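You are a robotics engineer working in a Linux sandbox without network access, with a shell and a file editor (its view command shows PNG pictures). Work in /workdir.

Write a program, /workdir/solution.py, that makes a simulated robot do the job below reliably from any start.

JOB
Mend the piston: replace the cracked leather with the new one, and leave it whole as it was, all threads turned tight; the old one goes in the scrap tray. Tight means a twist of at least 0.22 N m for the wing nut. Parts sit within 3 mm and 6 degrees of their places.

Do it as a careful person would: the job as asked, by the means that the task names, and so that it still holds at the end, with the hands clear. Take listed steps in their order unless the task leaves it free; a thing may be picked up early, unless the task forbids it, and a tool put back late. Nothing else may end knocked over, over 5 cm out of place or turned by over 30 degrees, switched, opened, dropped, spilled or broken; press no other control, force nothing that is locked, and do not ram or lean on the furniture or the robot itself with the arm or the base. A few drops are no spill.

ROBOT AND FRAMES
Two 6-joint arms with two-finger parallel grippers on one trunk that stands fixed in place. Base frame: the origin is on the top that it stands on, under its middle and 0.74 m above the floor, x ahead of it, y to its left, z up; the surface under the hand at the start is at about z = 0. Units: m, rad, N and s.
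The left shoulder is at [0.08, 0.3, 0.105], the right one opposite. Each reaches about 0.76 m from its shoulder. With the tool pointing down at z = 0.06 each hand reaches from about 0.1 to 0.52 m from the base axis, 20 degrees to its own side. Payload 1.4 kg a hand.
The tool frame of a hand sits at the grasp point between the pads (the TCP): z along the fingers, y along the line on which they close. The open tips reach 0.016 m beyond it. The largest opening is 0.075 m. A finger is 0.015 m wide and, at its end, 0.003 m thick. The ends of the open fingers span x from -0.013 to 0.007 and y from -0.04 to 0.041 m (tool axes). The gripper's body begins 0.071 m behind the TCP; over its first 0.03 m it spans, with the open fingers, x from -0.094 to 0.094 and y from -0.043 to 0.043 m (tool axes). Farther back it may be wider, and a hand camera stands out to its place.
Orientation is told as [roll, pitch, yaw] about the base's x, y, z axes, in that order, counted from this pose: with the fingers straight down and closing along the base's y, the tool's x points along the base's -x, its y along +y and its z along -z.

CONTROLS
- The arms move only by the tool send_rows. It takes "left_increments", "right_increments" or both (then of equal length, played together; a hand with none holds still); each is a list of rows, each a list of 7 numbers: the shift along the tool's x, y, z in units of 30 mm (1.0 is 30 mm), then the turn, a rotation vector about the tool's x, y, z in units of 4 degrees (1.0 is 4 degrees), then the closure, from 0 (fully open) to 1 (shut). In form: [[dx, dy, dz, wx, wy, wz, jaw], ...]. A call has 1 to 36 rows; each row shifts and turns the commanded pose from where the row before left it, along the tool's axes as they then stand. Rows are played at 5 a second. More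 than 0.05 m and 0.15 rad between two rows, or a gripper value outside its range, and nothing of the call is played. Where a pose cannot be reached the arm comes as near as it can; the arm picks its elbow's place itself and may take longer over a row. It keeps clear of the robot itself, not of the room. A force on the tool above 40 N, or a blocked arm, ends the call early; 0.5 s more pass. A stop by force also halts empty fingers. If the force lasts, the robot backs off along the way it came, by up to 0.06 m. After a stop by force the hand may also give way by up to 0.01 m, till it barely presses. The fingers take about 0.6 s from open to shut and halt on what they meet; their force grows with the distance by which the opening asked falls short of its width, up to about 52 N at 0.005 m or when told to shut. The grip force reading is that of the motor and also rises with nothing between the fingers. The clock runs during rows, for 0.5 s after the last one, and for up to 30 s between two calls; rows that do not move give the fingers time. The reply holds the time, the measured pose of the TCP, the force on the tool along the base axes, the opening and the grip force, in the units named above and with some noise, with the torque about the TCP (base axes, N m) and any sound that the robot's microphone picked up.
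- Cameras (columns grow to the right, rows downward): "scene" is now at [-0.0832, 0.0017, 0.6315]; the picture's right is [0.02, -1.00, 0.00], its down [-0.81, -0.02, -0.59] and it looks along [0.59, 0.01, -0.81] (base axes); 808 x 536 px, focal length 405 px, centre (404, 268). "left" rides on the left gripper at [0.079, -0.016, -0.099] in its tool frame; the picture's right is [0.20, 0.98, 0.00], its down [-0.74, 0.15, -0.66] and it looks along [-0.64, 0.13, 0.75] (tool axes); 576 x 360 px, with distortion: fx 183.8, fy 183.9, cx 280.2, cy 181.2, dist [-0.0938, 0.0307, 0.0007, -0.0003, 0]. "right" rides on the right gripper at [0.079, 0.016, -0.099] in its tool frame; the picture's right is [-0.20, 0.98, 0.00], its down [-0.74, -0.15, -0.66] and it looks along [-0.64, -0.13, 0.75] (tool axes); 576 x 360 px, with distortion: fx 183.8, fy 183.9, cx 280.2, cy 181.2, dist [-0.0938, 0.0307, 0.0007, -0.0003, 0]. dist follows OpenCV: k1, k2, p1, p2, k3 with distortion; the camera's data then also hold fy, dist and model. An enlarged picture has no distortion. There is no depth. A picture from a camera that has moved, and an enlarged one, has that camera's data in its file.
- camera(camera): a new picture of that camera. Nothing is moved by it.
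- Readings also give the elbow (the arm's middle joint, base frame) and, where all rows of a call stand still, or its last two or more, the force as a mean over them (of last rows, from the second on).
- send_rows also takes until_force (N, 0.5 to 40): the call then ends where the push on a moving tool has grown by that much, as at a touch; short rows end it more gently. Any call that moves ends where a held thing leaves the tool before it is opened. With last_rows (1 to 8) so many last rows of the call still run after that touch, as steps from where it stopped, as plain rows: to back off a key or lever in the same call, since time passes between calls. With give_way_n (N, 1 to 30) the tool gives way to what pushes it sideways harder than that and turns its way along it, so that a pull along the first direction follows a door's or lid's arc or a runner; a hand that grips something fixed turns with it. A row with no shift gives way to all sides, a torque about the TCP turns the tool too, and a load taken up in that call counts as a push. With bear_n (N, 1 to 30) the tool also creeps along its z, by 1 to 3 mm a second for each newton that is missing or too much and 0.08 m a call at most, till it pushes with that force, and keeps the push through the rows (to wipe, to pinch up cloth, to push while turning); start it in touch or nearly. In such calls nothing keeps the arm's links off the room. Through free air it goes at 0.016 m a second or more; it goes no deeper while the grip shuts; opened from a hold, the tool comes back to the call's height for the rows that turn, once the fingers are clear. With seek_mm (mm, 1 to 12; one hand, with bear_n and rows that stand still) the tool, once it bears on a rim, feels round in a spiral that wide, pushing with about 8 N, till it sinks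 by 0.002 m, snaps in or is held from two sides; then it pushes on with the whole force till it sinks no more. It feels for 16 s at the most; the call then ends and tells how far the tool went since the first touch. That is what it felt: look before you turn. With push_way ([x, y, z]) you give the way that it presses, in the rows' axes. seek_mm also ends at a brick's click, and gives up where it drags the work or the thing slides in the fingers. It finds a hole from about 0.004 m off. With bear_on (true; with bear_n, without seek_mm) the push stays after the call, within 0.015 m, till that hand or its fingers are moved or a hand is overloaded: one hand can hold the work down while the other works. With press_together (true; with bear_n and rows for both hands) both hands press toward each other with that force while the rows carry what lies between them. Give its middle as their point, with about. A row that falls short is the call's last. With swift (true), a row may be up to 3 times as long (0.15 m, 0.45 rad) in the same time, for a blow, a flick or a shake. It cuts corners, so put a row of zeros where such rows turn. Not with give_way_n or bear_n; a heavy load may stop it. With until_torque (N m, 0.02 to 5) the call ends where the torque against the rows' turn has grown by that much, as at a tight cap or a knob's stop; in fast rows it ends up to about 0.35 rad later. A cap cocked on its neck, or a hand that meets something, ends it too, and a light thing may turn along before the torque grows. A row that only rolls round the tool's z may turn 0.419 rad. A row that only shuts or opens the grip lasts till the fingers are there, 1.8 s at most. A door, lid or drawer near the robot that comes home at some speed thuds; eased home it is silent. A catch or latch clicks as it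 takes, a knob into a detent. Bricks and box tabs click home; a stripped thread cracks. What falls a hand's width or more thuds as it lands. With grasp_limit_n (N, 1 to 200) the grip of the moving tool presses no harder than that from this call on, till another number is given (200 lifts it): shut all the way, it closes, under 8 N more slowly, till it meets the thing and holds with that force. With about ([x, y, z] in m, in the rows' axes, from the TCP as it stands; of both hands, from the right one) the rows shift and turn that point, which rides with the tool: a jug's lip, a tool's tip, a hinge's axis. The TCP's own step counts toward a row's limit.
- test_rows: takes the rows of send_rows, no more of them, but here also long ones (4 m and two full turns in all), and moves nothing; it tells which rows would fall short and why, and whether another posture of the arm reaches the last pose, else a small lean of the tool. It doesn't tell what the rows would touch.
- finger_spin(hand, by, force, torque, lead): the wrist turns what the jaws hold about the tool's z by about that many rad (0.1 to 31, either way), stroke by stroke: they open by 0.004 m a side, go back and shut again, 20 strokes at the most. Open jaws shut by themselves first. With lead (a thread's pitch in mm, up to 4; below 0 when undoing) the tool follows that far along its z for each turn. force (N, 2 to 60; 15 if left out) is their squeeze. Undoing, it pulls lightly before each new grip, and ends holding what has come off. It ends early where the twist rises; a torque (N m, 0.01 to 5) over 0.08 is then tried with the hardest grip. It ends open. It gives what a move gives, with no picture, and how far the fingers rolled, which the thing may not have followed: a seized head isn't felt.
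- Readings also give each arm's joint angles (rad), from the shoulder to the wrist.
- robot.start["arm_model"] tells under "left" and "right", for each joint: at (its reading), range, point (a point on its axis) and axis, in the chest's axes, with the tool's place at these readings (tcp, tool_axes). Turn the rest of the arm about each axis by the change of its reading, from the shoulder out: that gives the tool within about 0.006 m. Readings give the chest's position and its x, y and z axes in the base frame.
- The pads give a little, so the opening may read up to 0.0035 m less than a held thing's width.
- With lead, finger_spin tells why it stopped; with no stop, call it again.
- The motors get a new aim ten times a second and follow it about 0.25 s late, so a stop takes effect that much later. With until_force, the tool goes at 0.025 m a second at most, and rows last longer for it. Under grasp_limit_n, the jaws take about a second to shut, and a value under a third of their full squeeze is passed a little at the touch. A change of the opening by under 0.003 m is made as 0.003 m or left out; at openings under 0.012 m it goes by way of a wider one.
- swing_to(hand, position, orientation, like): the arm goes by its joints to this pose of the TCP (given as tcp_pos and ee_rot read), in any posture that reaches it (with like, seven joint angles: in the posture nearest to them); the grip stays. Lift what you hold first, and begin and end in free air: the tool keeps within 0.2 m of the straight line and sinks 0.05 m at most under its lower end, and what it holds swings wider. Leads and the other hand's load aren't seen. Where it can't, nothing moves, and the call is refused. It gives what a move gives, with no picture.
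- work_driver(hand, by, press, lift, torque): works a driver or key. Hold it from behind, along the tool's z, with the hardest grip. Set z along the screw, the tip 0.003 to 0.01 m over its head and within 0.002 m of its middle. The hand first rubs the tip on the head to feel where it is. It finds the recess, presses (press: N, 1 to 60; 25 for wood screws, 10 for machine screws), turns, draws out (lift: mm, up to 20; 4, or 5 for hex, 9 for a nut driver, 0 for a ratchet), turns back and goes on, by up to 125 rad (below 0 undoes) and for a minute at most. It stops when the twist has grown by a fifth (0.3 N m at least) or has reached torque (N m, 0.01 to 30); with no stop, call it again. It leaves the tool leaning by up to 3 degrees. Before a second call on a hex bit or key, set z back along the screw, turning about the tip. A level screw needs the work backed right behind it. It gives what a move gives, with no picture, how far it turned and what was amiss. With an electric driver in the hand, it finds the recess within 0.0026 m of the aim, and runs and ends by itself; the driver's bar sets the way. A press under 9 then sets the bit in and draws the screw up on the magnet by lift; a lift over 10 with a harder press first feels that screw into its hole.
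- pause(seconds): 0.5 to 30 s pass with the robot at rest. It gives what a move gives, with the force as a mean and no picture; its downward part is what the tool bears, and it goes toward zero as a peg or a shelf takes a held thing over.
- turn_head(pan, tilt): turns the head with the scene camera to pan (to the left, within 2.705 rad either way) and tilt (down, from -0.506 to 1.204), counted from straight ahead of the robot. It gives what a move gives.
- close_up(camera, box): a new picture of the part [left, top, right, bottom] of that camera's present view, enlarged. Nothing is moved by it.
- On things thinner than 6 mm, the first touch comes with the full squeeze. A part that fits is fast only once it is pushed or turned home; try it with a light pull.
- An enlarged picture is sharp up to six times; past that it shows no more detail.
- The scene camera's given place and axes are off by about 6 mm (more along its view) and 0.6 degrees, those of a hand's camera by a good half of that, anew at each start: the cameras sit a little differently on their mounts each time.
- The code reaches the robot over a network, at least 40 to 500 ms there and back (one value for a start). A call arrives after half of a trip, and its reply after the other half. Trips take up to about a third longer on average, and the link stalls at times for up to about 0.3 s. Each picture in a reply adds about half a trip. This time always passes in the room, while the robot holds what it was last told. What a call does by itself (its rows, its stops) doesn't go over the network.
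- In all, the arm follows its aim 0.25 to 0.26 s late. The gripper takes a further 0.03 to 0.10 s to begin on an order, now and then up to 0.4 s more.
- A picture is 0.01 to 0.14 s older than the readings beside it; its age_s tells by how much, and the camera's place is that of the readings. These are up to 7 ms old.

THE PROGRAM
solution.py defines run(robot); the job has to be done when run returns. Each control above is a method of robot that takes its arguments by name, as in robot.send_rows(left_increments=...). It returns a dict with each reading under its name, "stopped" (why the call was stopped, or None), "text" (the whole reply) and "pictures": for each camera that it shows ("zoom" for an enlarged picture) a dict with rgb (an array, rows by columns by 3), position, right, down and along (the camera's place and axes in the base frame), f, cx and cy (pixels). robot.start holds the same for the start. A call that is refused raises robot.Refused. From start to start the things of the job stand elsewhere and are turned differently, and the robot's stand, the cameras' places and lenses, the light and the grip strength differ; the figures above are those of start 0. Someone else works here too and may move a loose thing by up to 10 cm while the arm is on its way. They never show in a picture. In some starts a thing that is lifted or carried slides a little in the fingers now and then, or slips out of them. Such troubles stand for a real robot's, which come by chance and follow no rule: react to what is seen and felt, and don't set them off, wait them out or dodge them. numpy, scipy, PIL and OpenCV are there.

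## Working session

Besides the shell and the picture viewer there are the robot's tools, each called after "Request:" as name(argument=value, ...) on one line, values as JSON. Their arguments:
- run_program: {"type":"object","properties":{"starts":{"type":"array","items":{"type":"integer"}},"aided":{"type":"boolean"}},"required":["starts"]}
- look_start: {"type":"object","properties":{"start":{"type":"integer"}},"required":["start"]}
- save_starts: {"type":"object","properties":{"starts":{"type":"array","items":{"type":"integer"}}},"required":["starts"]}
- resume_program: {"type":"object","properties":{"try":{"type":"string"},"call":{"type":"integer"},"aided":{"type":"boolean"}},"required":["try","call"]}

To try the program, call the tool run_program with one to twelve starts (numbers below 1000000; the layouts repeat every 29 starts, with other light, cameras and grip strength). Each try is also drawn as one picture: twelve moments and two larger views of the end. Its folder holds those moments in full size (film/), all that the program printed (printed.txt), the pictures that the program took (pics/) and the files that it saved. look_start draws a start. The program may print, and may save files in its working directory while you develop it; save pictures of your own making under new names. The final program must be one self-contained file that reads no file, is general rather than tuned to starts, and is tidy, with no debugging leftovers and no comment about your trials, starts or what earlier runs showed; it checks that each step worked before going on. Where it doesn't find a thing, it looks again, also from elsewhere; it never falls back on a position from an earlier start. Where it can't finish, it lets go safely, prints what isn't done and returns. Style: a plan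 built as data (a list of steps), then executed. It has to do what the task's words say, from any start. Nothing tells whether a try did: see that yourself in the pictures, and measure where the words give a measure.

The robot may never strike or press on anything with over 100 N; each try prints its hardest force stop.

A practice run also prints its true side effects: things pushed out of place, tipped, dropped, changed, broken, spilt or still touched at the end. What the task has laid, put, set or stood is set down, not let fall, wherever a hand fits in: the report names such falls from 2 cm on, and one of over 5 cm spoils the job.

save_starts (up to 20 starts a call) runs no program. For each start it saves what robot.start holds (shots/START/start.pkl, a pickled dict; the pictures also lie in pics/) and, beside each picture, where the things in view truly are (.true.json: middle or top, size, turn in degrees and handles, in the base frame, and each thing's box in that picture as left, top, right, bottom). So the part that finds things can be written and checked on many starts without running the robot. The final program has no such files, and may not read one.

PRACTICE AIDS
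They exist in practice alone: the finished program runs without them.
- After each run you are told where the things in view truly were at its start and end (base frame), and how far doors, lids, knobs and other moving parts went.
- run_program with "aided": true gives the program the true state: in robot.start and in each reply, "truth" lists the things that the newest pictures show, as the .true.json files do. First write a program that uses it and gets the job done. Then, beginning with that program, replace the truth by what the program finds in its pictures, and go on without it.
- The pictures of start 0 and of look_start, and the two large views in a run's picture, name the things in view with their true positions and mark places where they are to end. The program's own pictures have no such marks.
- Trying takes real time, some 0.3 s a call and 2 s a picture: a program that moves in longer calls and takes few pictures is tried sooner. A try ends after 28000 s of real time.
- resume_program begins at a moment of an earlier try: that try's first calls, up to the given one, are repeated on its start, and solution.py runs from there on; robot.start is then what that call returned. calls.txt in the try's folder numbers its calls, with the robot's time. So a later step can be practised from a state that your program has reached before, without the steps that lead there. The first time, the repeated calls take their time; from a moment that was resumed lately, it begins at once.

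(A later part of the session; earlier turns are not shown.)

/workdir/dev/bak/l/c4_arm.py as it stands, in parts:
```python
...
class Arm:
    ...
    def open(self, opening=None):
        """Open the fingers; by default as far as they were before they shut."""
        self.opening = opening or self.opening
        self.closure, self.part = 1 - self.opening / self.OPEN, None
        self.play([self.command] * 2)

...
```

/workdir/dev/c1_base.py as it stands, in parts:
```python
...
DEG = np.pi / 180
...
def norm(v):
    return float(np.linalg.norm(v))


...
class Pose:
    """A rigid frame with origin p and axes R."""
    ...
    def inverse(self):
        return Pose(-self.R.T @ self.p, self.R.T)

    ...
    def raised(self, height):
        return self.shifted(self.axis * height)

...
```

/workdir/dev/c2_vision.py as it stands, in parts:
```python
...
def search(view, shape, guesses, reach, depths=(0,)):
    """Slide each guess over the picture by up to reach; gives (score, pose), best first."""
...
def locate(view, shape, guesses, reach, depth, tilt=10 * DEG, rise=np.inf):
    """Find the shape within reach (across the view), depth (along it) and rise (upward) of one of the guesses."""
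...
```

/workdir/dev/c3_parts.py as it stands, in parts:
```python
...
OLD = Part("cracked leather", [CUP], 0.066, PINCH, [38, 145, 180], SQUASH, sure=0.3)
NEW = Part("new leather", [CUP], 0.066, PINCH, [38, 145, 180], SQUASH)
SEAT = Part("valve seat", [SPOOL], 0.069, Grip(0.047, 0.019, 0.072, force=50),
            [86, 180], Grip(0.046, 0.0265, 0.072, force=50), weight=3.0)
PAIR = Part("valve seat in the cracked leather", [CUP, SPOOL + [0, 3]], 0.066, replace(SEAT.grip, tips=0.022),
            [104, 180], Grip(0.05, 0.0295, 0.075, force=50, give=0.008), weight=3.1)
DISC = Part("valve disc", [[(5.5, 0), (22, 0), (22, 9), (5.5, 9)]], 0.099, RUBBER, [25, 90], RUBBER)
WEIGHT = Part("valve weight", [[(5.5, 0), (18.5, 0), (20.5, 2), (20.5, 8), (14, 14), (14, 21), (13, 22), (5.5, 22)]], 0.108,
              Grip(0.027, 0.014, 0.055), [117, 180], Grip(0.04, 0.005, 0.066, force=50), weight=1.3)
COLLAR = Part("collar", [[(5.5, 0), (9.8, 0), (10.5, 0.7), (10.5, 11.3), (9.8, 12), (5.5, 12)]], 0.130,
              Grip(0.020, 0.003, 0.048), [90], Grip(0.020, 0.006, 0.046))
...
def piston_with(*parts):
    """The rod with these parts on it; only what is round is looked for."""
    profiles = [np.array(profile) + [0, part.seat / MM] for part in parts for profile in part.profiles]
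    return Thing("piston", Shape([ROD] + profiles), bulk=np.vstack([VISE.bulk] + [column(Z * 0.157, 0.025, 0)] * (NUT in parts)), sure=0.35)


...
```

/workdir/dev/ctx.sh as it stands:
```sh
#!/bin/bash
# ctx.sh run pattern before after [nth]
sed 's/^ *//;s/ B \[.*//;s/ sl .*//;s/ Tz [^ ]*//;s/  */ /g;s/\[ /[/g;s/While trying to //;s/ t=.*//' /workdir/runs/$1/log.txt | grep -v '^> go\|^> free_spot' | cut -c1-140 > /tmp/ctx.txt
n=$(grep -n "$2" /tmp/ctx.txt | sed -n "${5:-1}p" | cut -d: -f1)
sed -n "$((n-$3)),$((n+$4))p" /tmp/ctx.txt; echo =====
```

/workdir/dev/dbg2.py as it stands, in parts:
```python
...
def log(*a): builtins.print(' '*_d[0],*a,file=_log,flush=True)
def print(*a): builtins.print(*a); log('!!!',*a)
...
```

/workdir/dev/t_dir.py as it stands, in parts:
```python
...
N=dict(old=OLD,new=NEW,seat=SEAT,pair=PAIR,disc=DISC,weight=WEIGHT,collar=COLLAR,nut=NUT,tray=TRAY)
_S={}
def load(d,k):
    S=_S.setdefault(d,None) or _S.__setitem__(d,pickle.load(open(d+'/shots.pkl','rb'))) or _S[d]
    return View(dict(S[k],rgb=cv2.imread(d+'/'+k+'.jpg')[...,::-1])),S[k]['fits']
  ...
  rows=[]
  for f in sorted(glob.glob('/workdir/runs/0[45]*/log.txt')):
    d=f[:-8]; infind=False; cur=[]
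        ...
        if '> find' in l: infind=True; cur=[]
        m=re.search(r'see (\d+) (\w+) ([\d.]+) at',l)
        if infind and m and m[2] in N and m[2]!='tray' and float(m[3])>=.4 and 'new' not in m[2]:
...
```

View /tmp/m.png

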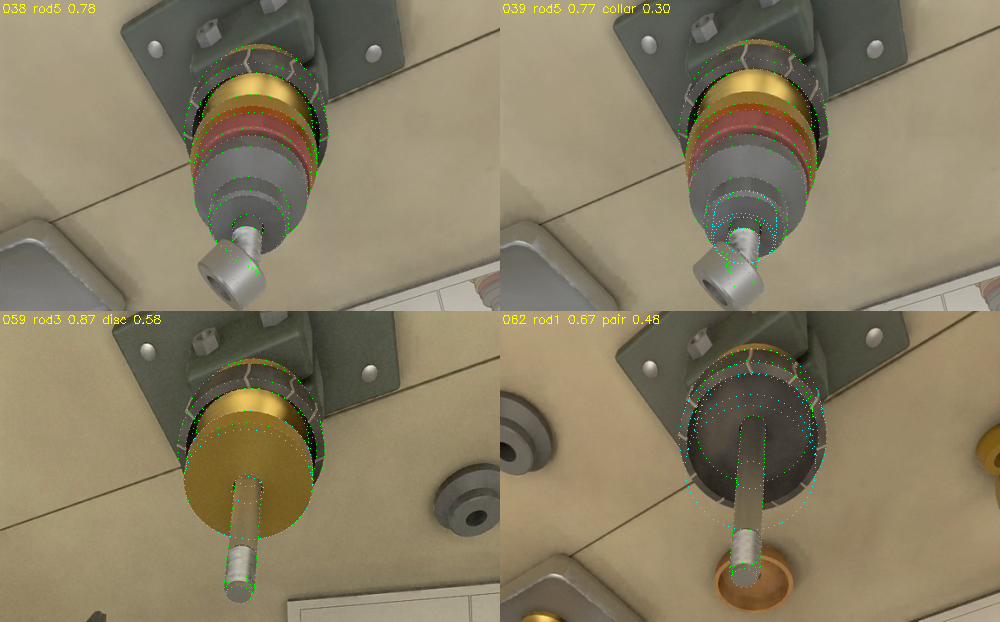

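```bash
cd /workdir/dev; f(){ ./ctx.sh 067_start$1 "$2" $3 $4 $5 | cut -c1-120; }; f 270 "leant" 9 5; f 270 "did not take" 12 16; grep -B3 -A1 "leant" ../runs/067_start270/log.txt | sed 's/^ *//' | cut -c1-110 | head; sed -n 60,110p dbg2.py
```

```text
> pick_up right new leather . 0.008
> pick_up left new leather . 0.008
> pick_up right new leather . 0.008
> pick_up left new leather . 0.008
> pick_up right new leather . 0.008
> pick_up left new leather . 0.008
mv r 20 P[250 -389 160] err [1.7 -3. 6.6] 1.3 F [1.7 -0.4 0.2] gap 23.5
mv l 21 P[393 70 67] err [-3.3 0.8 -1.5] 0.3 F [-4.7 2.3 -0.3] gap 24.0
see 486 new 0.75 at [388.2 70.3 4.2] d [17.1 -16.2 3.7] ax [1.9 1.5]
TEXT the left forearm leant on something, up to 10 N stopped in row 5 (left hand): the arm was blocked (forearm on somet
!!! fit the new leather: stopped in row 5 (left hand): the arm was blocked (forearm on something outside); the commanded
> recover
mv l 3 P[407 60 62] err [-0.7 -0.6 -5.2] 0.3 F [-0.4 0.1 -1.6] gap 24.0
> fit new leather
> pick_up left new leather .
=====
see 581 rod6 0.56 at [289.1 147.2 147.5] d [1. 1. 0.6] ax [0.1 -0. ]
FOOT [1. 0.8 158.2]
mv l 5 P[289 148 159] err [1.3 0.9 9.2] 1.5 F [-2.4 1.5 8.9] gap 22.8
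see 582 nut 0.83 at [291.4 147.3 153.8] d [1.2 0.3 0.2] ax [0.4 0.1]
see 582 rod6 0.58 at [290.6 147.2 147.4] d [1.5 -0. -0.1] ax [0.1 -0.1]
FOOT [0.7 0.1 158.4]
mv l 5 P[291 149 158] err [0.1 -0.7 9.1] 1.7 F [-3. 0.6 9.1] gap 22.8
> comes_free
mv l 4 P[291 149 179] err [-0.5 0.4 -11.1] 1.9 F [-2.4 -0.9 -5.7] gap 22.8
see 583 rod6 0.58 at [291.6 147. 147.7] d [1. -0.2 0.3] ax [0.1 0.1]
see 583 nut 0.91 at [291.7 147.1 154.3] d [-0.1 -0. 7.6] ax [-0.3 -1. ]
< comes_free P[292 147 154]
!!! start the wing nut on its thread: the wing nut did not take the thread.
> recover
mv l 4 P[291 149 195] err [-1.2 0.3 -25.5] 4.5 F [-3.1 0.2 -14.8] gap 22.8
> start_nut
> align 0.1891
!!! start the wing nut on its thread: the hand met something.
> recover
mv l 4 P[291 148 195] err [-0.3 1.4 -24.8] 4.0 F [-2. 0.4 -14.3] gap 22.8
> start_nut
> align 0.1891
!!! start the wing nut on its thread: the hand met something.
> recover
mv l 4 P[290 148 195] err [-0.5 1.3 -24.3] 3.9 F [-1.5 1.2 -16.1] gap 22.8
> start_nut
> align 0.1891
!!! start the wing nut on its thread: the hand met something.
> recover
=====
mv l 21 P[393  70  67] err [-3.3  0.8 -1.5] 0.3 F [-4.7  2.3 -0.3] Tz -0.01 gap 24.0 sl 0.13 B [  7   8   8 -1
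see 486 new 0.75 at [388.2  70.3   4.2] d [ 17.1 -16.2   3.7] ax [1.9 1.5]
> go left P[414  61  40] t=2343/3157
TEXT the left forearm leant on something, up to 10 N stopped in row 5 (left hand): the arm was blocked (forear
!!! While trying to fit the new leather: stopped in row 5 (left hand): the arm was blocked (forearm on somethi
_locate=locate
def locate(view,shape,guesses,reach,depth,tilt=10*DEG,rise=np.inf):
    q,p=_locate(view,shape,guesses,reach,depth,tilt,rise); g=guesses[0]; h=.152 if shape_name(shape)[:3]=='rod' else 0
    d=g.raised(h).inverse()@p.raised(h)
    log('  see',view.name,shape_name(shape),'%.2f'%q,'at',p([0,0,h])*1e3,'d',d.p*1e3,'ax',d.axis[:2]/DEG)
    SHOTS[view.name]['fits'].append((shape_name(shape),q,p.p,p.R,view.outline(shape,p)[1].astype(np.float16))); return q,p
_sb=Job.see_both
def see_both(self,*a):
    r=_sb(self,*a); log('  FOOT',r*1e3); return r
Job.see_both=see_both
_run=run
def run(robot):
    try: _run(robot)
    except Exception: log(traceback.format_exc()); raise
    finally: pickle.dump(SHOTS,open('shots.pkl','wb')); log('END t=%.0f/%.0f'%(_last.get('t',0),time.time()-_t0),'pictures',_n[0])
```

```bash
cd /workdir/dev; cat > t_on.py <<'E'
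from t_dir import *
import t_dir,collections,time
ORDER=[NEW,SEAT,DISC,WEIGHT,COLLAR]
def test(v,rod,stack,part):
    q0,r0=locate(v,piston_with(*stack).shape,[rod],.012,.012,1*DEG)
    q1,r1=locate(v,piston_with(*stack,part).shape,[rod],.012,.012,1*DEG)
    q,p=locate(v,part.shape,[r1.raised(part.seat)],.004,.003,3*DEG)
    d=r1.inverse()(p.p)-Z*part.seat
    return q0,q1,q,norm(d[:2])*1e3,d[2]*1e3
res=collections.defaultdict(list)
def rodfit(fits): 
    f=[f for f in fits if f[0].startswith('rod')][0]; return Pose(f[2],f[3])
for f in sorted(glob.glob('/workdir/runs/04[67]*/log.txt'))[::3]:
    d=f[:-8]; prev=None
    for l in open(f):
        m=re.search(r'see (\d+) (\w+) ([\d.]+) at',l)
        if not m: continue
        if prev and prev[1]==m[1] and prev[2].startswith('rod') and m[2] in ('new','seat','disc','weight','collar') and float(m[3])>.6:
            v,fits=load(d,m[1]); k=ORDER.index(N[m[2]]); rod=rodfit(fits)
            res[m[2]+' there'].append(test(v,rod,ORDER[:k],ORDER[k]))
            if k<4: res[ORDER[k+1].name+' absent'].append(test(v,rod,ORDER[:k+1],ORDER[k+1]))
        prev=m
    t_dir._S.clear()
for k,r in res.items():
    r=np.array(r); print('%-20s'%k,len(r),'gain %.2f..%.2f own %.2f..%.2f lat %.1f..%.1f dz %.1f..%.1f'%tuple(x for c in (r[:,1]-r[:,0],r[:,2],r[:,3],r[:,4]) for x in (c.min(),c.max())))
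for d,k,stack,part,truth in (('067_start275','059',[PAIR],DISC,0),('067_start272','052',[PAIR],DISC,0),('067_start270','545',[NEW,SEAT],DISC,0),('067_start278','062',[],PAIR,0),('067_start278','062',[],OLD,1),('067_start278','062',[],SEAT,0),
   ('067_start295','059',[],PAIR,1),('067_start295','059',[],OLD,0),('049_start214','072',[],PAIR,1),('049_start211','076',[],PAIR,1),('065_start266','003',[],OLD,1),('065_start266','003',[],PAIR,0),('067_start270','065',[],PAIR,0),('067_start270','065',[],OLD,0),('067_start270','065',[],NEW,0),('067_start270','556',[NEW,SEAT,DISC],WEIGHT,0),('067_start287','039',[PAIR,DISC,WEIGHT],COLLAR,0)):
    v,fits=load('/workdir/runs/'+d,k); print(d,k,part.name[:14],truth,np.array(test(v,rodfit(fits),stack,part)))
E
time timeout 570 python3 t_on.py
```

```text
new there            7 gain 0.02..0.15 own 0.70..0.76 lat 0.1..0.3 dz -0.3..-0.1
valve seat absent    7 gain -0.19..-0.13 own 0.28..0.41 lat 0.7..4.6 dz -15.0..0.5
seat there           7 gain 0.09..0.27 own 0.71..0.80 lat 0.1..1.8 dz -0.9..2.0
valve disc absent    7 gain -0.19..-0.10 own 0.58..0.66 lat 7.9..10.3 dz 3.5..5.0
disc there           7 gain 0.00..0.04 own 0.62..0.72 lat 0.3..1.8 dz -2.2..0.5
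valve weight absent  7 gain -0.20..-0.16 own 0.32..0.39 lat 7.3..9.3 dz 2.2..3.7
weight there         7 gain -0.02..0.09 own 0.75..0.85 lat 0.0..0.6 dz -0.3..0.4
collar absent        7 gain -0.08..-0.05 own 0.29..0.37 lat 0.4..3.8 dz -8.6..-2.2
collar there         7 gain -0.01..0.07 own 0.80..0.85 lat 0.3..0.9 dz 0.1..0.9
067_start275 059 valve disc 0 [0.84 0.67 0.6  8.49 3.61]
067_start272 052 valve disc 0 [0.84 0.65 0.6  7.9  3.84]
067_start270 545 valve disc 0 [0.63 0.51 0.61 6.76 4.6 ]
067_start278 062 valve seat in  0 [0.66 0.55 0.48 0.35 0.53]
067_start278 062 cracked leathe 1 [ 0.66  0.75  0.68  0.18 -0.2 ]
067_start278 062 valve seat 0 [0.66 0.48 0.52 4.24 8.92]
067_start295 059 valve seat in  1 [ 0.56  0.59  0.65  0.35 -1.52]
067_start295 059 cracked leathe 0 [0.56 0.51 0.35 3.28 9.23]
049_start214 072 valve seat in  1 [ 0.54  0.85  0.83  0.19 -0.12]
049_start211 076 valve seat in  1 [ 0.56  0.79  0.83  0.18 -0.27]
065_start266 003 cracked leathe 1 [ 0.71  0.73  0.68  0.29 -0.34]
065_start266 003 valve seat in  0 [ 0.71  0.58  0.5   0.42 -0.42]
067_start270 065 valve seat in  0 [ 0.79  0.4   0.36  0.47 -2.14]
067_start270 065 cracked leathe 0 [ 0.79  0.44  0.33  0.84 -1.47]
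067_start270 065 new leather 0 [ 0.79  0.44  0.33  0.84 -1.47]
067_start270 556 valve weight 0 [ 0.56  0.48  0.81  0.44 -8.42]
067_start287 039 collar 0 [ 0.76  0.69  0.3   0.63 -6.28]
real	1m21.731s
user	1m21.363s
sys	0m0.380s
```

```bash
cd /workdir/dev; ls; wc -l c*.py; cat b.sh; cat c6_job.py
```

```text
arm0.py
ax.py
b.sh
bak
c1_base.py
c2_vision.py
c3_parts.py
c4_arm.py
c5_bench.py
c6_job.py
cov.py
cov2.py
cov3.py
cov4.py
ctx.sh
dbg.py
dbg2.py
e.py
e1.py
e10.py
e11.py
e12.py
e13.py
e14.py
e15.py
e2.py
e3.py
e4.py
e5.py
e6.py
e7.py
e8.py
e9.py
ecommon.py
ed.py
en.py
fake.py
g1.py
g10.py
g2.py
g3.py
g4.py
g5.py
g6.py
g7.py
g8.py
g9.py
h1.py
h2.py
h3.py
inj.py
inj2.py
inj3.py
kin.py
last.sh
lg.sh
mont.py
off.py
old_c3.txt
old_c4.txt
ov.py
resume.py
sl.py
t_ar.py
t_dir.py
t_held.py
t_leaf.py
t_lean.py
t_lean2.py
t_on.py
t_ref.py
t_scan.py
t_tray.py
tq.py
tr.py
tr2.py
vis0.py
x1.py
x2.py
xs.py
  101 c1_base.py
  292 c2_vision.py
  129 c3_parts.py
  252 c4_arm.py
  231 c5_bench.py
  659 c6_job.py
   23 cov.py
   13 cov2.py
   11 cov3.py
   15 cov4.py
 1726 total
#!/bin/bash
cd /workdir/dev; cat c[1-9]_*.py "$@" > ../solution.py; python3 -m py_compile ../solution.py
# ---------------------------------------------------------------- the job

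class Job(Bench):
    """The steps. Each sets out from what is known at the time, so it can be tried again after a mishap."""
    STROKE = np.array([-70, 110]) * DEG     # the rolls of the hand between which the nut is undone; mirrored to do it up
    TIGHT = 0.38                            # N m on the nut, beyond what the running wrist shows

    def __init__(self, robot):
        super().__init__(robot)
        self.main = self.helper = None
        self.joined = True      # the cracked leather still clings to the seat
        self.sightings = []     # where the rod appears at various rolls of the hand

    # ---- getting ready

    def survey(self):
        for pose in scan(self.head.whole, LEAFLET.shape, LEAFLET.stances, (0.45, 0), (0.15, 0.42), 0.06)[:1]:
            self.places[LEAFLET] = grounded(self.head.whole, pose, Pose(R=pose.R))
        rod = Pose(self.find(self.piston).p)
        _, plate = locate(self.head.zoom(rod(VISE.points), 0.03), VISE.shape, [rod @ stance for stance in VISE.stances], 0.004, 0, 0.001)
        self.rod = Pose(rod.p, swing(plate.axis, Z) @ plate.R)
        self.main, self.helper = sorted(self.arms, key=lambda arm: apart(arm.base, self.rod.p))
        for arm in self.arms:
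            self.retire(arm)
            self.calibrate(arm)
        self.place_of(TRAY)
        self.place_of(NEW)

    def calibrate(self, arm):
        """Find where the hand camera really sits, from its view of the open fingers."""
        share, pose = locate(arm.zoom(arm.pose(FINGERS.points), 0.012), FINGERS.shape, [arm.pose], 0.012, 0.012, tilt=0.001)
        if share > FINGERS.sure:
            arm.mount_error = arm.mount_error + arm.pose.R.T @ (arm.pose(TIP) - pose(TIP))

    # ---- parts and the table

    def locate_held(self, arm, view, part, guess):
        """Fit a held part to the picture; it may have swung about the line between the fingertips."""
        fit = locate(view, part.shape, [guess], 0.008, 0.008)
        if fit[0] < 0.7:
            swung = [guess.turned(rotation(arm.pose.R[:, 1] * turn * DEG), arm.pose(TIP)) for turn in range(-66, 67, 12)]
            other = locate(view, part.shape, swung, 0.008, 0.008)
            if other[0] > fit[0] + 0.08:
                return other
        return fit

    def see_held(self, arm, view=None):
        """Measure how the part sits in the fingers; a leather that is gripped across is out of shape there."""
        arm.square = False
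        if arm.part is OLD or arm.part is NEW and arm.gap > 0.008:
            return
        guess = arm.pose @ arm.held
        view = view or arm.zoom(guess(arm.part.points), 0.012)
        share, pose = self.locate_held(arm, view, arm.part, guess)
        if arm.part is PAIR:
            bare = self.locate_held(arm, view, SEAT, guess.raised(SEAT.seat - PAIR.seat))
            if bare[0] > max(share + 0.2, SURE):
                (share, pose), arm.part = bare, SEAT
                self.note_parted()
        if share < arm.part.sure:
            raise Trouble(f"the {arm.part.name} is not seen in the hand")
        grip = arm.part.grip
        arm.held = arm.pose.inverse() @ pose.shifted((view.camera.p - pose.p) * grip.shrink)
        arm.square = angle(hand_axes(0, grip.tilt) @ arm.held.axis, Z) < 15 * DEG and arm.gap < grip.width + 0.008

    def note_parted(self):
        self.joined = False
        self.hints[OLD] = self.hints[SEAT] = self.hints[PAIR]

    def seize(self, arm, part, pose, grip):
        arm.shut(grip)
        held = arm.pose.inverse() @ pose
        if part.shape.round:
            held.R = swing(np.sign(held.axis[2]) * Z, held.axis) @ (np.eye(3) if held.axis[2] > 0 else TOOL_DOWN)
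        arm.part, arm.held, arm.square = part, held, False
        self.places.pop(part, None)
        self.hints[part] = pose.p

    def pick_up(self, arm, part, kind, least=Bench.SCANT):
        """Take a part off the table; tells whether the arm has a way to."""
        pose, heading = self.place_of(part), None
        spins = [spun(turn) for turn in range(-24, 25, 12)] if part is NUT else [Pose()]
        for hover, reach in ((0.04, 0.03), (0.008, 0.012)):
            way, _ = self.best_grip(arm, part, pose, kind, heading, least)
            if way is None:
                return False
            grip, heading = way
            if arm.opening != grip.opening or arm.gap < grip.opening - 0.004:
                arm.open_fingers(grip.opening)
            goal = gripping(part.handle(pose), grip, heading)
            self.travel(arm, goal.shifted(Z * (pose(part.points)[:, 2].max() + hover - goal(TIP)[2])))
            pose = self.confirm(arm, part, reach, part.stances if reach > 0.02 else spins)
        for _ in range(3):
            arm.move(gripping(part.handle(pose), grip, heading), free=True)
            pose = self.confirm(arm, part, 0.006)
            if norm(gripping(part.handle(pose), grip, heading)(TIP) - arm.pose(TIP)) < 0.002:
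                break
        self.seize(arm, part, pose, grip)
        arm.move(arm.pose.shifted(Z * 0.035))
        self.see_held(arm)
        return True

    def lower(self, arm, goal):
        """Go down toward the goal and beyond till the hand stops sinking; gives the pose that it then presses toward."""
        heights = []
        for height in np.arange(0.018, -0.035, -0.003):
            arm.move(goal.shifted(Z * height))
            heights.append(arm.pose.p[2])
            if len(heights) > 2 and heights[-3] - heights[-1] < 0.0025:
                break
        return goal.shifted(Z * height)

    def set_down(self, arm, goal, opening=None):
        """Lower the held part till it rests on something, let go and see where it is."""
        part = arm.part
        self.lower(arm, goal)
        arm.relax()
        pose = self.places[part] = arm.pose @ arm.held
        if part is OLD:
            arm.move(arm.pose.shifted(Z * 0.004))   # else the opening fingers drag the tray along
        arm.open_fingers(opening)
        arm.move(arm.pose.shifted(Z * (np.ptp(pose(part.points)[:, 2]) + 0.025)), step=0.01)
        with suppress(Trouble):
            self.confirm(arm, part, 0.015)
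        self.place_of(part)

    def park(self, arm, taker):
        goal = self.free_spot(arm, taker)
        spot = arm.part.base(goal @ arm.held)
        self.travel(arm, goal.shifted(Z * 0.035))
        with suppress(Trouble):
            self.see_held(arm)
        self.set_down(arm, min(arm.resting(spot), key=lambda pose: norm(pose.R - goal.R)))

    def rescue(self, part, taker):
        """Move a part that lies badly to a free spot, and turn it upright as far as one move can."""
        stands = upright(self.places[part])
        grips = [part.grip if stands else part.fallen_grip]
        if part is NUT or abs(self.places[part].axis[2]) < 0.8:
            grips += [replace(grips[0], width=0.03, give=0.026, opening=0.072, turn=turn * DEG) for turn in (90, 30, -30, 60, -60)]
        tilts = (20, 0, Arm.LEAN, -20, -Arm.LEAN) if stands else (Arm.LEAN, 20, 0, -20, -Arm.LEAN)
        for grip, least, tilt, arm in product(grips, (self.SCANT, -0.002), tilts, (taker, taker.other)):
            if self.pick_up(arm, part, replace(grip, tilt=tilt * DEG), least):
                return self.park(arm, taker)
        if self.in_tray(part) or not any(self.rake(arm, part) for arm in (taker, taker.other)):
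            self.forget(part)
            raise Wedged(f"the {part.name} is out of reach")

    def rake(self, arm, part):
        """Press the shut fingertips on a part that they cannot get around and draw it into the open; tells whether the arm can."""
        pose = self.places[part]
        obstacles = self.hurdles(arm, part, pose)
        pulls = [rotation(Z * way * DEG) @ X * 0.045 for way in range(0, 360, 30)]
        pulls.sort(key=lambda pull: -clearance(balls([part.base(pose) + pull], 0), obstacles))

        def stroke(way):
            pull, behind, lean, heading = way
            R = rotation(unit(np.cross(Z, pull)) * lean * DEG) @ hand_axes(heading)
            top = Pose(np.r_[(part.base(pose) - pull * behind)[:2], pose(part.points)[:, 2].max()] - R @ TIP, R)
            return [top.shifted(pull / 2 + Z * 0.03), top, top.shifted(pull)]

        way, _ = self.choose(arm, product(pulls[:3], (0.2, 0), (30, 15, 0), headings(arm.bearing(pose.p), 90)), stroke, 0, obstacles, least=-0.002)
        if way is None:
            return False
        arm.open_fingers(0.001)
        for reach in (0.03, 0.012):
            self.travel(arm, stroke(way)[0])
            pose = self.confirm(arm, part, reach)
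        pull, pressed = way[0], self.lower(arm, stroke(way)[1])
        self.places[part] = pose.shifted(pull)
        arm.move(pressed, pressed.shifted(pull), pressed.shifted(pull + Z * 0.045))
        self.confirm(arm, part, 0.04)
        return True

    def fetch(self, arm, part):
        """Get a part squarely into this hand, from wherever it is."""
        for _ in range(8):
            if arm.part is part and (part is OLD or arm.square) or part is PAIR and not self.joined:
                return
            if arm.other.part is part:
                self.park(arm.other, arm)
            elif arm.part:
                self.park(arm, self.main)
            elif self.on_rod(part):
                self.lift_off(part)
            else:
                stands = upright(self.place_of(part))
                if not ((stands or part is OLD) and self.pick_up(arm, part, part.grip if stands else part.fallen_grip)):
                    self.rescue(part, arm)
        raise Trouble(f"the {part.name} cannot be got into the hand")

    # ---- parts and the rod

    def see_rod(self, reach=0.006, tilt=2 * DEG, view=None):
        view = view or self.main.zoom(self.rod(self.piston.points), reach)
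        share, rod = locate(view, self.piston.shape, [self.rod], reach, reach, tilt)
        if share < self.piston.sure:
            raise Trouble("the piston is not where it was expected")
        self.rod = rod

    def see_both(self, tilt=0.3 * DEG, reach=0.006):
        """Measure the held part and the rod in one picture; gives the part's foot in the rod's frame."""
        arm = self.main
        view = arm.zoom(np.vstack([self.rod(self.piston.points), (arm.pose @ arm.held)(arm.part.points)]), 0.006)
        self.see_held(arm, view)
        if not arm.square:
            raise Trouble(f"the {arm.part.name} has tipped in the fingers")
        view.covers = [(arm.part.shape, arm.pose @ arm.held)]
        self.see_rod(reach, tilt, view)
        return self.foot()

    def foot(self):
        return self.rod.inverse()(self.main.pose(self.main.held.p))

    def see_on_rod(self, part, heights, stances=(Pose(),)):
        """Measure the rod, and a part on it at one of the heights, in one picture; gives the part's pose."""
        def guesses():
            return [self.rod.raised(height) @ stance for height in heights for stance in stances]

        below = piston_with(*[other for other in self.stack if other is not part])
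        view = self.main.zoom(np.vstack([self.rod(below.points)] + [guess(part.points) for guess in guesses()]), 0.01)
        self.see_rod(0.012, 1 * DEG, view)
        share, pose = locate(view, part.shape, guesses(), 0.004, 0.003 * part.shape.round, 3 * DEG)
        if share < SURE:
            self.stack, self.hints[part] = [other for other in self.stack if other is not part], self.rod.p
            raise Trouble(f"the {part.name} is not seen on the rod")
        view.covers = [(part.shape, pose)]
        share, rod = refine([view], below.shape, self.rod, 0.5 * DEG)
        if share > below.sure:
            self.rod = rod
        return pose

    def height_of(self, pose):
        return float(self.rod.inverse()(pose.p)[2])

    def over_rod(self, heading=None):
        """Bring the empty hand over the rod and measure it."""
        arm = self.main
        heading = arm.bearing(self.rod.p) if heading is None else heading
        top = ROD_TOP + (0.045 if NUT in self.stack else 0.025)
        self.travel(arm, arm.within_reach(gripping(self.rod.raised(top), COLLAR.grip, heading)))
        self.see_rod(0.03 if not self.sightings else 0.012, 5 * DEG)

    def on_rod(self, part):
        """Whether the part is on the rod; one that was lost near it is looked for there."""
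        if part not in self.stack and part not in self.places and apart(self.hints[part], self.rod.p) < 0.06 and not self.main.part:
            with suppress(Trouble):
                self.over_rod()
                self.see_on_rod(part, THREAD if part is NUT else [part.seat], part.stances)
                self.stack.append(part)
        return part in self.stack

    def heading_at_rod(self, part, poses):
        """A heading for sliding the part along the rod."""
        arm = self.main
        heading, _ = self.choose(arm, headings(arm.bearing(self.rod.p), 75), lambda heading: [
            poses(self.rod.raised(height), heading) for height in (part.seat, ROD_TOP + 0.005)], part.grip.opening, self.obstacles(self.piston))
        if heading is None:
            raise Trouble("the rod is out of reach")
        return heading

    def lift_off(self, part):
        """Take the uppermost part off the rod."""
        arm, grip = self.main, part.grip
        if part is NUT:
            return self.unscrew()
        heading = self.heading_at_rod(part, lambda pose, heading: gripping(pose, grip, heading))
        arm.open_fingers(grip.opening)
        self.over_rod(heading)
        clear = gripping(self.rod.raised(ROD_TOP + 0.005), grip, heading)
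        if grip.aside:      # both fingers have to go down on one side of the rod
            arm.move(clear, free=True)
            self.see_rod()
        for lift in (0.006, 0, 0):
            arm.move(gripping(self.rod.raised(part.seat + lift), grip, heading), step=0.01, free=True)
            self.see_rod()
            if norm(gripping(self.rod.raised(part.seat), grip, heading)(TIP) - arm.pose(TIP)) < 0.0015:
                break
        with suppress(Trouble):
< truncated lines 374-417 >
...2]) < 0.005:
                    return foot[2]
            arm.move(arm.pose.shifted(self.rod.axis * (ROD_TOP + 0.01 - self.foot()[2])))
        raise Trouble(f"the {arm.part.name} did not go onto the rod")

    def fit(self, part):
        """Put a part on the rod and slide it down to its place."""
        arm = self.main
        if self.on_rod(part):
            return
        self.fetch(arm, part)
        heading = self.heading_at_rod(part, arm.placing)
        self.align(heading)
        height = self.enter(heading)
        for stage in np.linspace(height, part.seat - 0.003, int((height - part.seat) / 0.03) + 2)[1:]:
            arm.move(arm.placing(self.rod.raised(stage), heading))
            height = self.see_both(1 * DEG)[2]
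            if height > max(stage, part.seat) + 0.006:
                raise Trouble(f"the {part.name} is stuck on the rod")
        arm.relax()
        arm.open_fingers()
        self.back_off(arm)
        self.stack.append(part)
        self.over_rod(heading)
        if abs(self.height_of(self.see_on_rod(part, [part.seat])) - part.seat) > 0.004:
            raise Trouble(f"the {part.name} does not sit at its place")

    # ---- the wing nut

    def wrench(self, roll, foot):
        """The pose of the upright hand around the nut, at a roll from the arm's own direction."""
        rolls = np.array([seen for seen, _ in self.sightings])
        tips = np.array([rod([0, 0, ROD_TOP]) for _, rod in self.sightings])
        terms = np.c_[rolls * 0 + 1, np.cos(rolls), np.sin(rolls)]
        tip = [1, np.cos(roll), np.sin(roll)] @ np.linalg.solve(terms.T @ terms + np.diag([0, 0.01, 0.01]), terms.T @ tips)
        axis = self.sightings[0][1].axis
        return self.main.within_reach(Pose(tip + axis * (foot + 0.012 - ROD_TOP), hand_axes(self.main.bearing(tips[0]) + roll, 0, axis)))

    def roll(self, start, end, foot, lead=0.0):
        rolls = np.linspace(start, end, int(abs(end - start) / 0.135) + 2)[1:]
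        self.main.move(*[self.wrench(roll, foot + lead * (roll - start) / (2 * np.pi)) for roll in rolls], step=0.01, free=not lead)

    def surround_nut(self, foot, stroke):
        """Lower the open hand around the nut, and learn where the rod appears as it rolls to the stroke's start.

        Gives the height of the nut's foot."""
        arm = self.main
        arm.open_fingers(arm.OPEN)
        self.over_rod()
        self.sightings, roll = [(0.0, self.rod)], 0.0
        arm.move(self.wrench(roll, foot), free=True)
        for goal in (0.0, *stroke[::-1]):
            self.roll(roll, goal, foot)
            foot = self.height_of(self.see_on_rod(NUT, THREAD, NUT.stances))
            self.sightings, roll = (self.sightings if goal else []) + [(goal, self.rod)], goal
        return foot

    def grasp_nut(self, here, start, foot):
        """Roll the open hand to the start of a stroke and grip the nut along its wings; gives roll and foot."""
        arm = self.main
        self.roll(here, start, foot)
        nut = self.see_on_rod(NUT, [foot], NUT.stances)
        self.sightings.append((start, self.rod))
        middle = np.sign(start) * (self.STROKE[1] - np.pi / 2)
        roll = middle + wrap(np.arctan2(nut.R[1, 0], nut.R[0, 0]) - arm.bearing(self.rod.p) - middle, np.pi)
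        foot = self.height_of(nut)
        self.roll(start, roll, foot)
        arm.shut(NUT.grip)
        return roll, foot

    def comes_free(self):
        """Pull lightly on the gripped nut; gives its pose if it comes."""
        arm = self.main
        with suppress(Stopped):
            arm.move(arm.within_reach(arm.pose.shifted(self.rod.axis * 0.012)), step=0.003)
        along = Pose(R=self.rod.R.T @ arm.pose.R @ TOOL_DOWN)
        along.R = swing(along.axis, Z) @ along.R
        nut = self.see_on_rod(NUT, ROD_TOP + np.array([-1, 5, 11]) * MM, [along @ spun(turn) for turn in range(-24, 25, 12)])
        if self.height_of(nut) > ROD_TOP + 0.0015:
            return nut
        with suppress(Stopped):
            arm.relax()
        return None

    def unscrew(self):
        arm, (start, end) = self.main, self.STROKE
        foot = self.surround_nut(NUT.seat, self.STROKE)
        for stroke in range(24):
            roll, foot = self.grasp_nut(end if stroke else start, start, foot)
            self.roll(roll, end, foot, PITCH)
            nut = self.comes_free() if foot > ROD_TOP - 0.0035 else None
            if nut:
                self.stack.remove(NUT)
                arm.part, arm.held, self.hints[NUT] = NUT, arm.pose.inverse() @ nut, nut.p
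                return self.back_off(arm)
            arm.open_fingers()
        raise Trouble("the wing nut does not come off")

    def start_nut(self):
        """Set the nut on the rod's tip and turn it till the thread holds it."""
        arm = self.main
        if self.on_rod(NUT):
            return
        self.fetch(arm, NUT)
        turns = arm.bearing(self.rod.p) + np.linspace(45, -45, 13) * DEG
        self.align(turns[0])
        self.touch_down(turns[0], 0, 0.004, 0.0035)
        for third in np.split(turns[1:], 3):
            self.see_both()
            arm.move(*[arm.placing(self.rod.raised(ROD_TOP - 0.003), heading) for heading in third])
        if self.comes_free():
            raise Trouble("the wing nut did not take the thread")
        arm.open_fingers(arm.OPEN)
        self.stack.append(NUT)
        self.back_off(arm)

    def tighten(self):
        """Run the nut down stroke by stroke, feeling the twist, till it is tight."""
        arm, (start, end) = self.main, -self.STROKE
        self.start_nut()
        here, foot = start, self.surround_nut(ROD_TOP - 0.001, -self.STROKE)
        running, snug = [0.07], 0
        for stroke in range(22):
            if stroke == 4 and foot > ROD_TOP - 0.0022:
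                self.unscrew()
                raise Trouble("the wing nut does not run down the thread")
            here, foot = self.grasp_nut(here, start, foot)
            twist = 0.0
            while here > end + 1e-6 and twist < self.TIGHT:
                step = (2 if snug else 6 if foot < NUT.seat + 0.0025 else 60) * DEG
                goal = max(here - step, end)
                self.roll(here, goal, foot, PITCH)
                here, foot = goal, foot + PITCH * (goal - here) / (2 * np.pi)
                twist = arm.torque @ self.rod.axis - np.median(running)
                snug = 8 if twist > 0.11 else max(snug - 1, 0)
                if step > 10 * DEG:
                    running.append(arm.torque @ self.rod.axis)
            arm.open_fingers()
            if twist >= self.TIGHT:
                self.back_off(arm)
                self.over_rod()
                if abs(self.height_of(self.see_on_rod(NUT, [foot], NUT.stances)) - NUT.seat) > 0.004:
                    raise Trouble("the wing nut is tight before it is down")
                return
        raise Trouble("the wing nut does not get tight")

    # ---- the cracked leather

    def meeting(self, take):
        """Where the seat is held out, lying level, for the other hand at this heading; and the holder's heading."""
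        holder, helper = self.main, self.helper

        def holding(heading):
            return [holder.placing(frame, heading)]

        def taking(heading):
            return [gripping(OLD.flipped(frame).raised(back), PULL, heading) for back in (0, 0.07)]

        best = self.SCANT, None
        for place in sorted((spot + Z * z for spot in grid((0.28, 0), (0.08, 0.12), 0.04) for z in (0.14, 0.18, 0.22, 0.26)),
                            key=lambda place: place[2] + apart(place, np.array([0.28, 0, 0]))):
            frame = Pose(place, swing(Z, Y * holder.outward))
            hold, room = self.choose(holder, np.array([0, 45, 90]) * DEG * holder.outward, holding, holder.gap, floor=0.01)
            if room > best[0]:
                room = min(room, self.choose(helper, [take], taking, helper.OPEN, floor=0.01)[1])
                if room > best[0]:
                    best = room, (frame, hold, take)
            if best[0] == self.AMPLE:
                break
        return best[1]

    def draw_off(self, facing):
        """Tug at the gripped leather till it gives way and squashes, then draw it off in a lighter grip."""
        helper = self.helper
        for back in np.arange(0.002, 0.025, 0.002):
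            if helper.gap < PULL.width:
                break
            with suppress(Stopped):
                helper.move(facing(back))
        with suppress(Trouble):
            helper.shut(SQUASH)
        for _ in range(2):
            with suppress(Stopped):
                helper.move(facing(0.035), step=0.002)

    def strip(self):
        """Lift the seat off with the cracked leather, and pull that off it with the other hand.

        Where there is room, that hand has one finger under the leather."""
        holder, helper = self.main, self.helper
        try:
            self.fetch(holder, PAIR)
        except Missing:
            self.note_parted()
        if not self.joined:
            return
        meeting = self.meeting(0.0) or self.meeting(45 * DEG * helper.outward)
        if not meeting:
            raise Trouble("no room for both hands to meet")
        frame, hold, take = meeting
        self.travel(holder, holder.placing(frame, hold))
        self.see_held(holder)
        pose = holder.pose @ holder.held

        def facing(back):
            return gripping(OLD.flipped(pose).raised(back), PULL, take)

        helper.open_fingers(PULL.opening)
        self.go(helper, facing(0.07))
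        try:
            pose = self.see(helper, PAIR, pose, 0.035)
            for force in (PULL.force, 45, 45):
                for back in (0.025, 0):
                    helper.move(facing(back), free=True)
                    with suppress(Trouble):
                        pose = self.see(helper, PAIR, pose, 0.009)
                helper.move(facing(0), free=True)
                self.seize(helper, OLD, pose, replace(PULL, force=force))
                self.draw_off(facing)
                self.see_held(holder)
                if not self.joined:
                    self.hints[OLD] = pose.p
                    return
                helper.open_fingers()
            raise Trouble("the cracked leather does not come off the seat")
        finally:
            helper.move(facing(0.07), step=0.01)

    def scrap(self):
        """Lay the cracked leather in the tray."""
        arm = min(self.arms, key=lambda each: apart(each.base, self.place_of(TRAY).p))
        try:
            self.fetch(arm, OLD)
        except Wedged:
            if self.in_tray(OLD):
                return
            raise
        opening = min(arm.opening, 0.064)
        for hover, reach in ((0.09, 0.035), (0.045, 0.012)):
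            tray = self.places[TRAY]
            across = np.arctan2(tray.R[1, 1], tray.R[0, 1])
            heading, _ = self.choose(arm, sorted(headings(arm.bearing(tray.p), 90), key=lambda way: abs(np.sin(way - across))),
                                     lambda heading: [arm.placing(Pose(tray.p + Z * lift), heading) for lift in (TRAY_FLOOR, hover)], opening,
                                     self.obstacles(TRAY))
            if heading is None:
                self.park(arm, arm)
                raise Trouble("the scrap tray is out of reach in this grip")
            self.travel(arm, arm.placing(Pose(tray.p + Z * hover), heading))
            tray = self.confirm(arm, TRAY, reach, [spun(turn) for turn in (-8, 0, 8)])
        self.set_down(arm, arm.placing(Pose(tray.p + Z * TRAY_FLOOR), heading), opening)
        with suppress(Trouble):
            self.confirm(arm, TRAY, 0.02)
        if not self.in_tray(OLD):
            raise Trouble("the cracked leather is not in the tray")

    # ---- the rest

    def set_aside(self, part):
        if self.on_rod(part):
            self.lift_off(part)
        if self.main.part:
            self.park(self.main, self.main)
        self.place_of(part)

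    def at_rod(self, arm):
        tip = arm.pose(TIP)
        return self.rod is not None and apart(tip, self.rod([0, 0, tip[2]])) < 0.045

    def pinches_rod(self, arm):
        """Whether the fingers have lost their part and closed on the bare rod instead."""
        return self.at_rod(arm) and arm.gap < ROD_GAP < arm.part.grip.width and NEW.seat < self.height_of(Pose(arm.pose(TIP))) < ROD_TOP + 0.005

    def back_off(self, arm):
        """Rise straight out of whatever the hand is in."""
        at_rod = self.at_rod(arm)
        rise = (ROD_TOP + 0.028 + (arm.part.grip.tips if arm.part else 0) if at_rod else 0.05) - arm.pose(TIP)[2]
        if rise > 0.003:
            arm.move(arm.within_reach(arm.pose.shifted((self.rod.axis if at_rod else Z) * rise)), step=0.008)

    def recover(self):
        """After a mishap, note what has left the hands and bring them into free air."""
        for arm in self.arms:
            if arm.part:
                with suppress(Stopped):
                    arm.play([arm.command] * 3)
            if arm.part and self.pinches_rod(arm):
                self.hints[arm.part], arm.part = self.rod.p, None
            if not arm.part and arm.gap < arm.opening - 0.004:
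                arm.open_fingers()
            self.back_off(arm)

    def withdraw(self):
        """Set down what the hands still hold, and take them aside."""
        for arm in self.arms:
            if arm.part:
                self.park(arm, arm)
            self.retire(arm)


PLAN = [
    ("find the things", Job.survey),
    ("unscrew the wing nut and set it aside", Job.set_aside, NUT),
    ("set the collar aside", Job.set_aside, COLLAR),
    ("set the valve weight aside", Job.set_aside, WEIGHT),
    ("set the valve disc aside", Job.set_aside, DISC),
    ("pull the cracked leather off the valve seat", Job.strip),
    ("set the valve seat aside", Job.set_aside, SEAT),
    ("put the cracked leather in the scrap tray", Job.scrap),
    ("fit the new leather", Job.fit, NEW),
    ("fit the valve seat", Job.fit, SEAT),
    ("fit the valve disc", Job.fit, DISC),
    ("fit the valve weight", Job.fit, WEIGHT),
    ("fit the collar", Job.fit, COLLAR),
    ("start the wing nut on its thread", Job.start_nut),
    ("turn the wing nut tight", Job.tighten),
    ("take the hands clear", Job.withdraw),
]
ATTEMPTS = 8


def run(robot):
    job, mishaps = Job(robot), (Trouble, robot.Refused, ValueError, cv2.error)
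    for index, (words, action, *arguments) in enumerate(PLAN):
        for _ in range(ATTEMPTS):
            try:
                action(job, *arguments)
                break
            except mishaps as trouble:
                print(f"While trying to {words}: {trouble}.")
                with suppress(*mishaps):
                    job.recover()
        else:
            with suppress(*mishaps):
                job.withdraw()
            print("Not done: " + "; ".join(step[0] for step in PLAN[index:]) + ".")
            return
    print("The piston is mended.")
```

```bash
cd /workdir/dev; sed -n 285,345p c6_job.py
```

```text
        self.stack.remove(part)
        arm.move(clear, arm.within_reach(clear.shifted(self.rod.axis * 0.02)))
        self.see_held(arm)

    def align(self, heading):
        """Bring the held part over the rod, and measure both."""
        arm = self.main
        self.hints[arm.part] = self.rod.p
        self.travel(arm, arm.within_reach(arm.placing(self.rod.raised(ROD_TOP + 0.03), heading)))
        self.see_both(3 * DEG, 0.012)

    def touch_down(self, heading, beyond, depth, radius):
        """Aim the held part's hole at the rod's tip, or that far beyond it, and lower it by the depth.

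        If it stays on the tip, it feels round in a spiral. Gives whether it sank."""
        arm, offset = self.main, rotation(Z * heading) @ X * beyond

        def over(height):
            return arm.placing(self.rod.raised(ROD_TOP + height).shifted(offset), heading)

        for _ in range(5):
            arm.move(over(0.01), over(0.004), step=0.003, free=True)    # from above, so that the joints lag as they will
            if norm((self.see_both() - offset @ self.rod.R)[:2]) < 0.0009:
                break
        goal = over(-depth)
        arm.move(goal, step=0.002)
        if self.foot()[2] > ROD_TOP - 0.004:
            spiral = [rotation(self.rod.axis * k * 36 * DEG) @ self.rod.R[:, 0] * radius * min(1, k / 14) for k in range(1, 21)]
            arm.move(*[goal.shifted(across) for across in spiral], goal)
        return self.foot()[2] < ROD_TOP - 0.004

    def enter(self, heading):
        """Get the rod's tip into the held part's hole; gives the height of the part's foot."""
        arm = self.main
        for beyond in np.array([0, 1.5, -1.5, 3, -3]) * MM:
            if self.touch_down(heading, beyond, 0.007, 0.002) and self.see_both()[2] < ROD_TOP:
                arm.move(arm.placing(self.rod.raised(ROD_TOP - 0.016), heading), step=0.002)
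                foot = self.see_both(0.5 * DEG)
                if foot[2] < ROD_TOP - 0.011 and norm(foot[:2]) < 0.005:
                    return foot[2]
            arm.move(arm.pose.shifted(self.rod.axis * (ROD_TOP + 0.01 - self.foot()[2])))
        raise Trouble(f"the {arm.part.name} did not go onto the rod")

    def fit(self, part):
        """Put a part on the rod and slide it down to its place."""
        arm = self.main
        if self.on_rod(part):
            return
        self.fetch(arm, part)
        heading = self.heading_at_rod(part, arm.placing)
        self.align(heading)
        height = self.enter(heading)
        for stage in np.linspace(height, part.seat - 0.003, int((height - part.seat) / 0.03) + 2)[1:]:
            arm.move(arm.placing(self.rod.raised(stage), heading))
            height = self.see_both(1 * DEG)[2]
            if height > max(stage, part.seat) + 0.006:
                raise Trouble(f"the {part.name} is stuck on the rod")
        arm.relax()
        arm.open_fingers()
        self.back_off(arm)
        self.stack.append(part)
```

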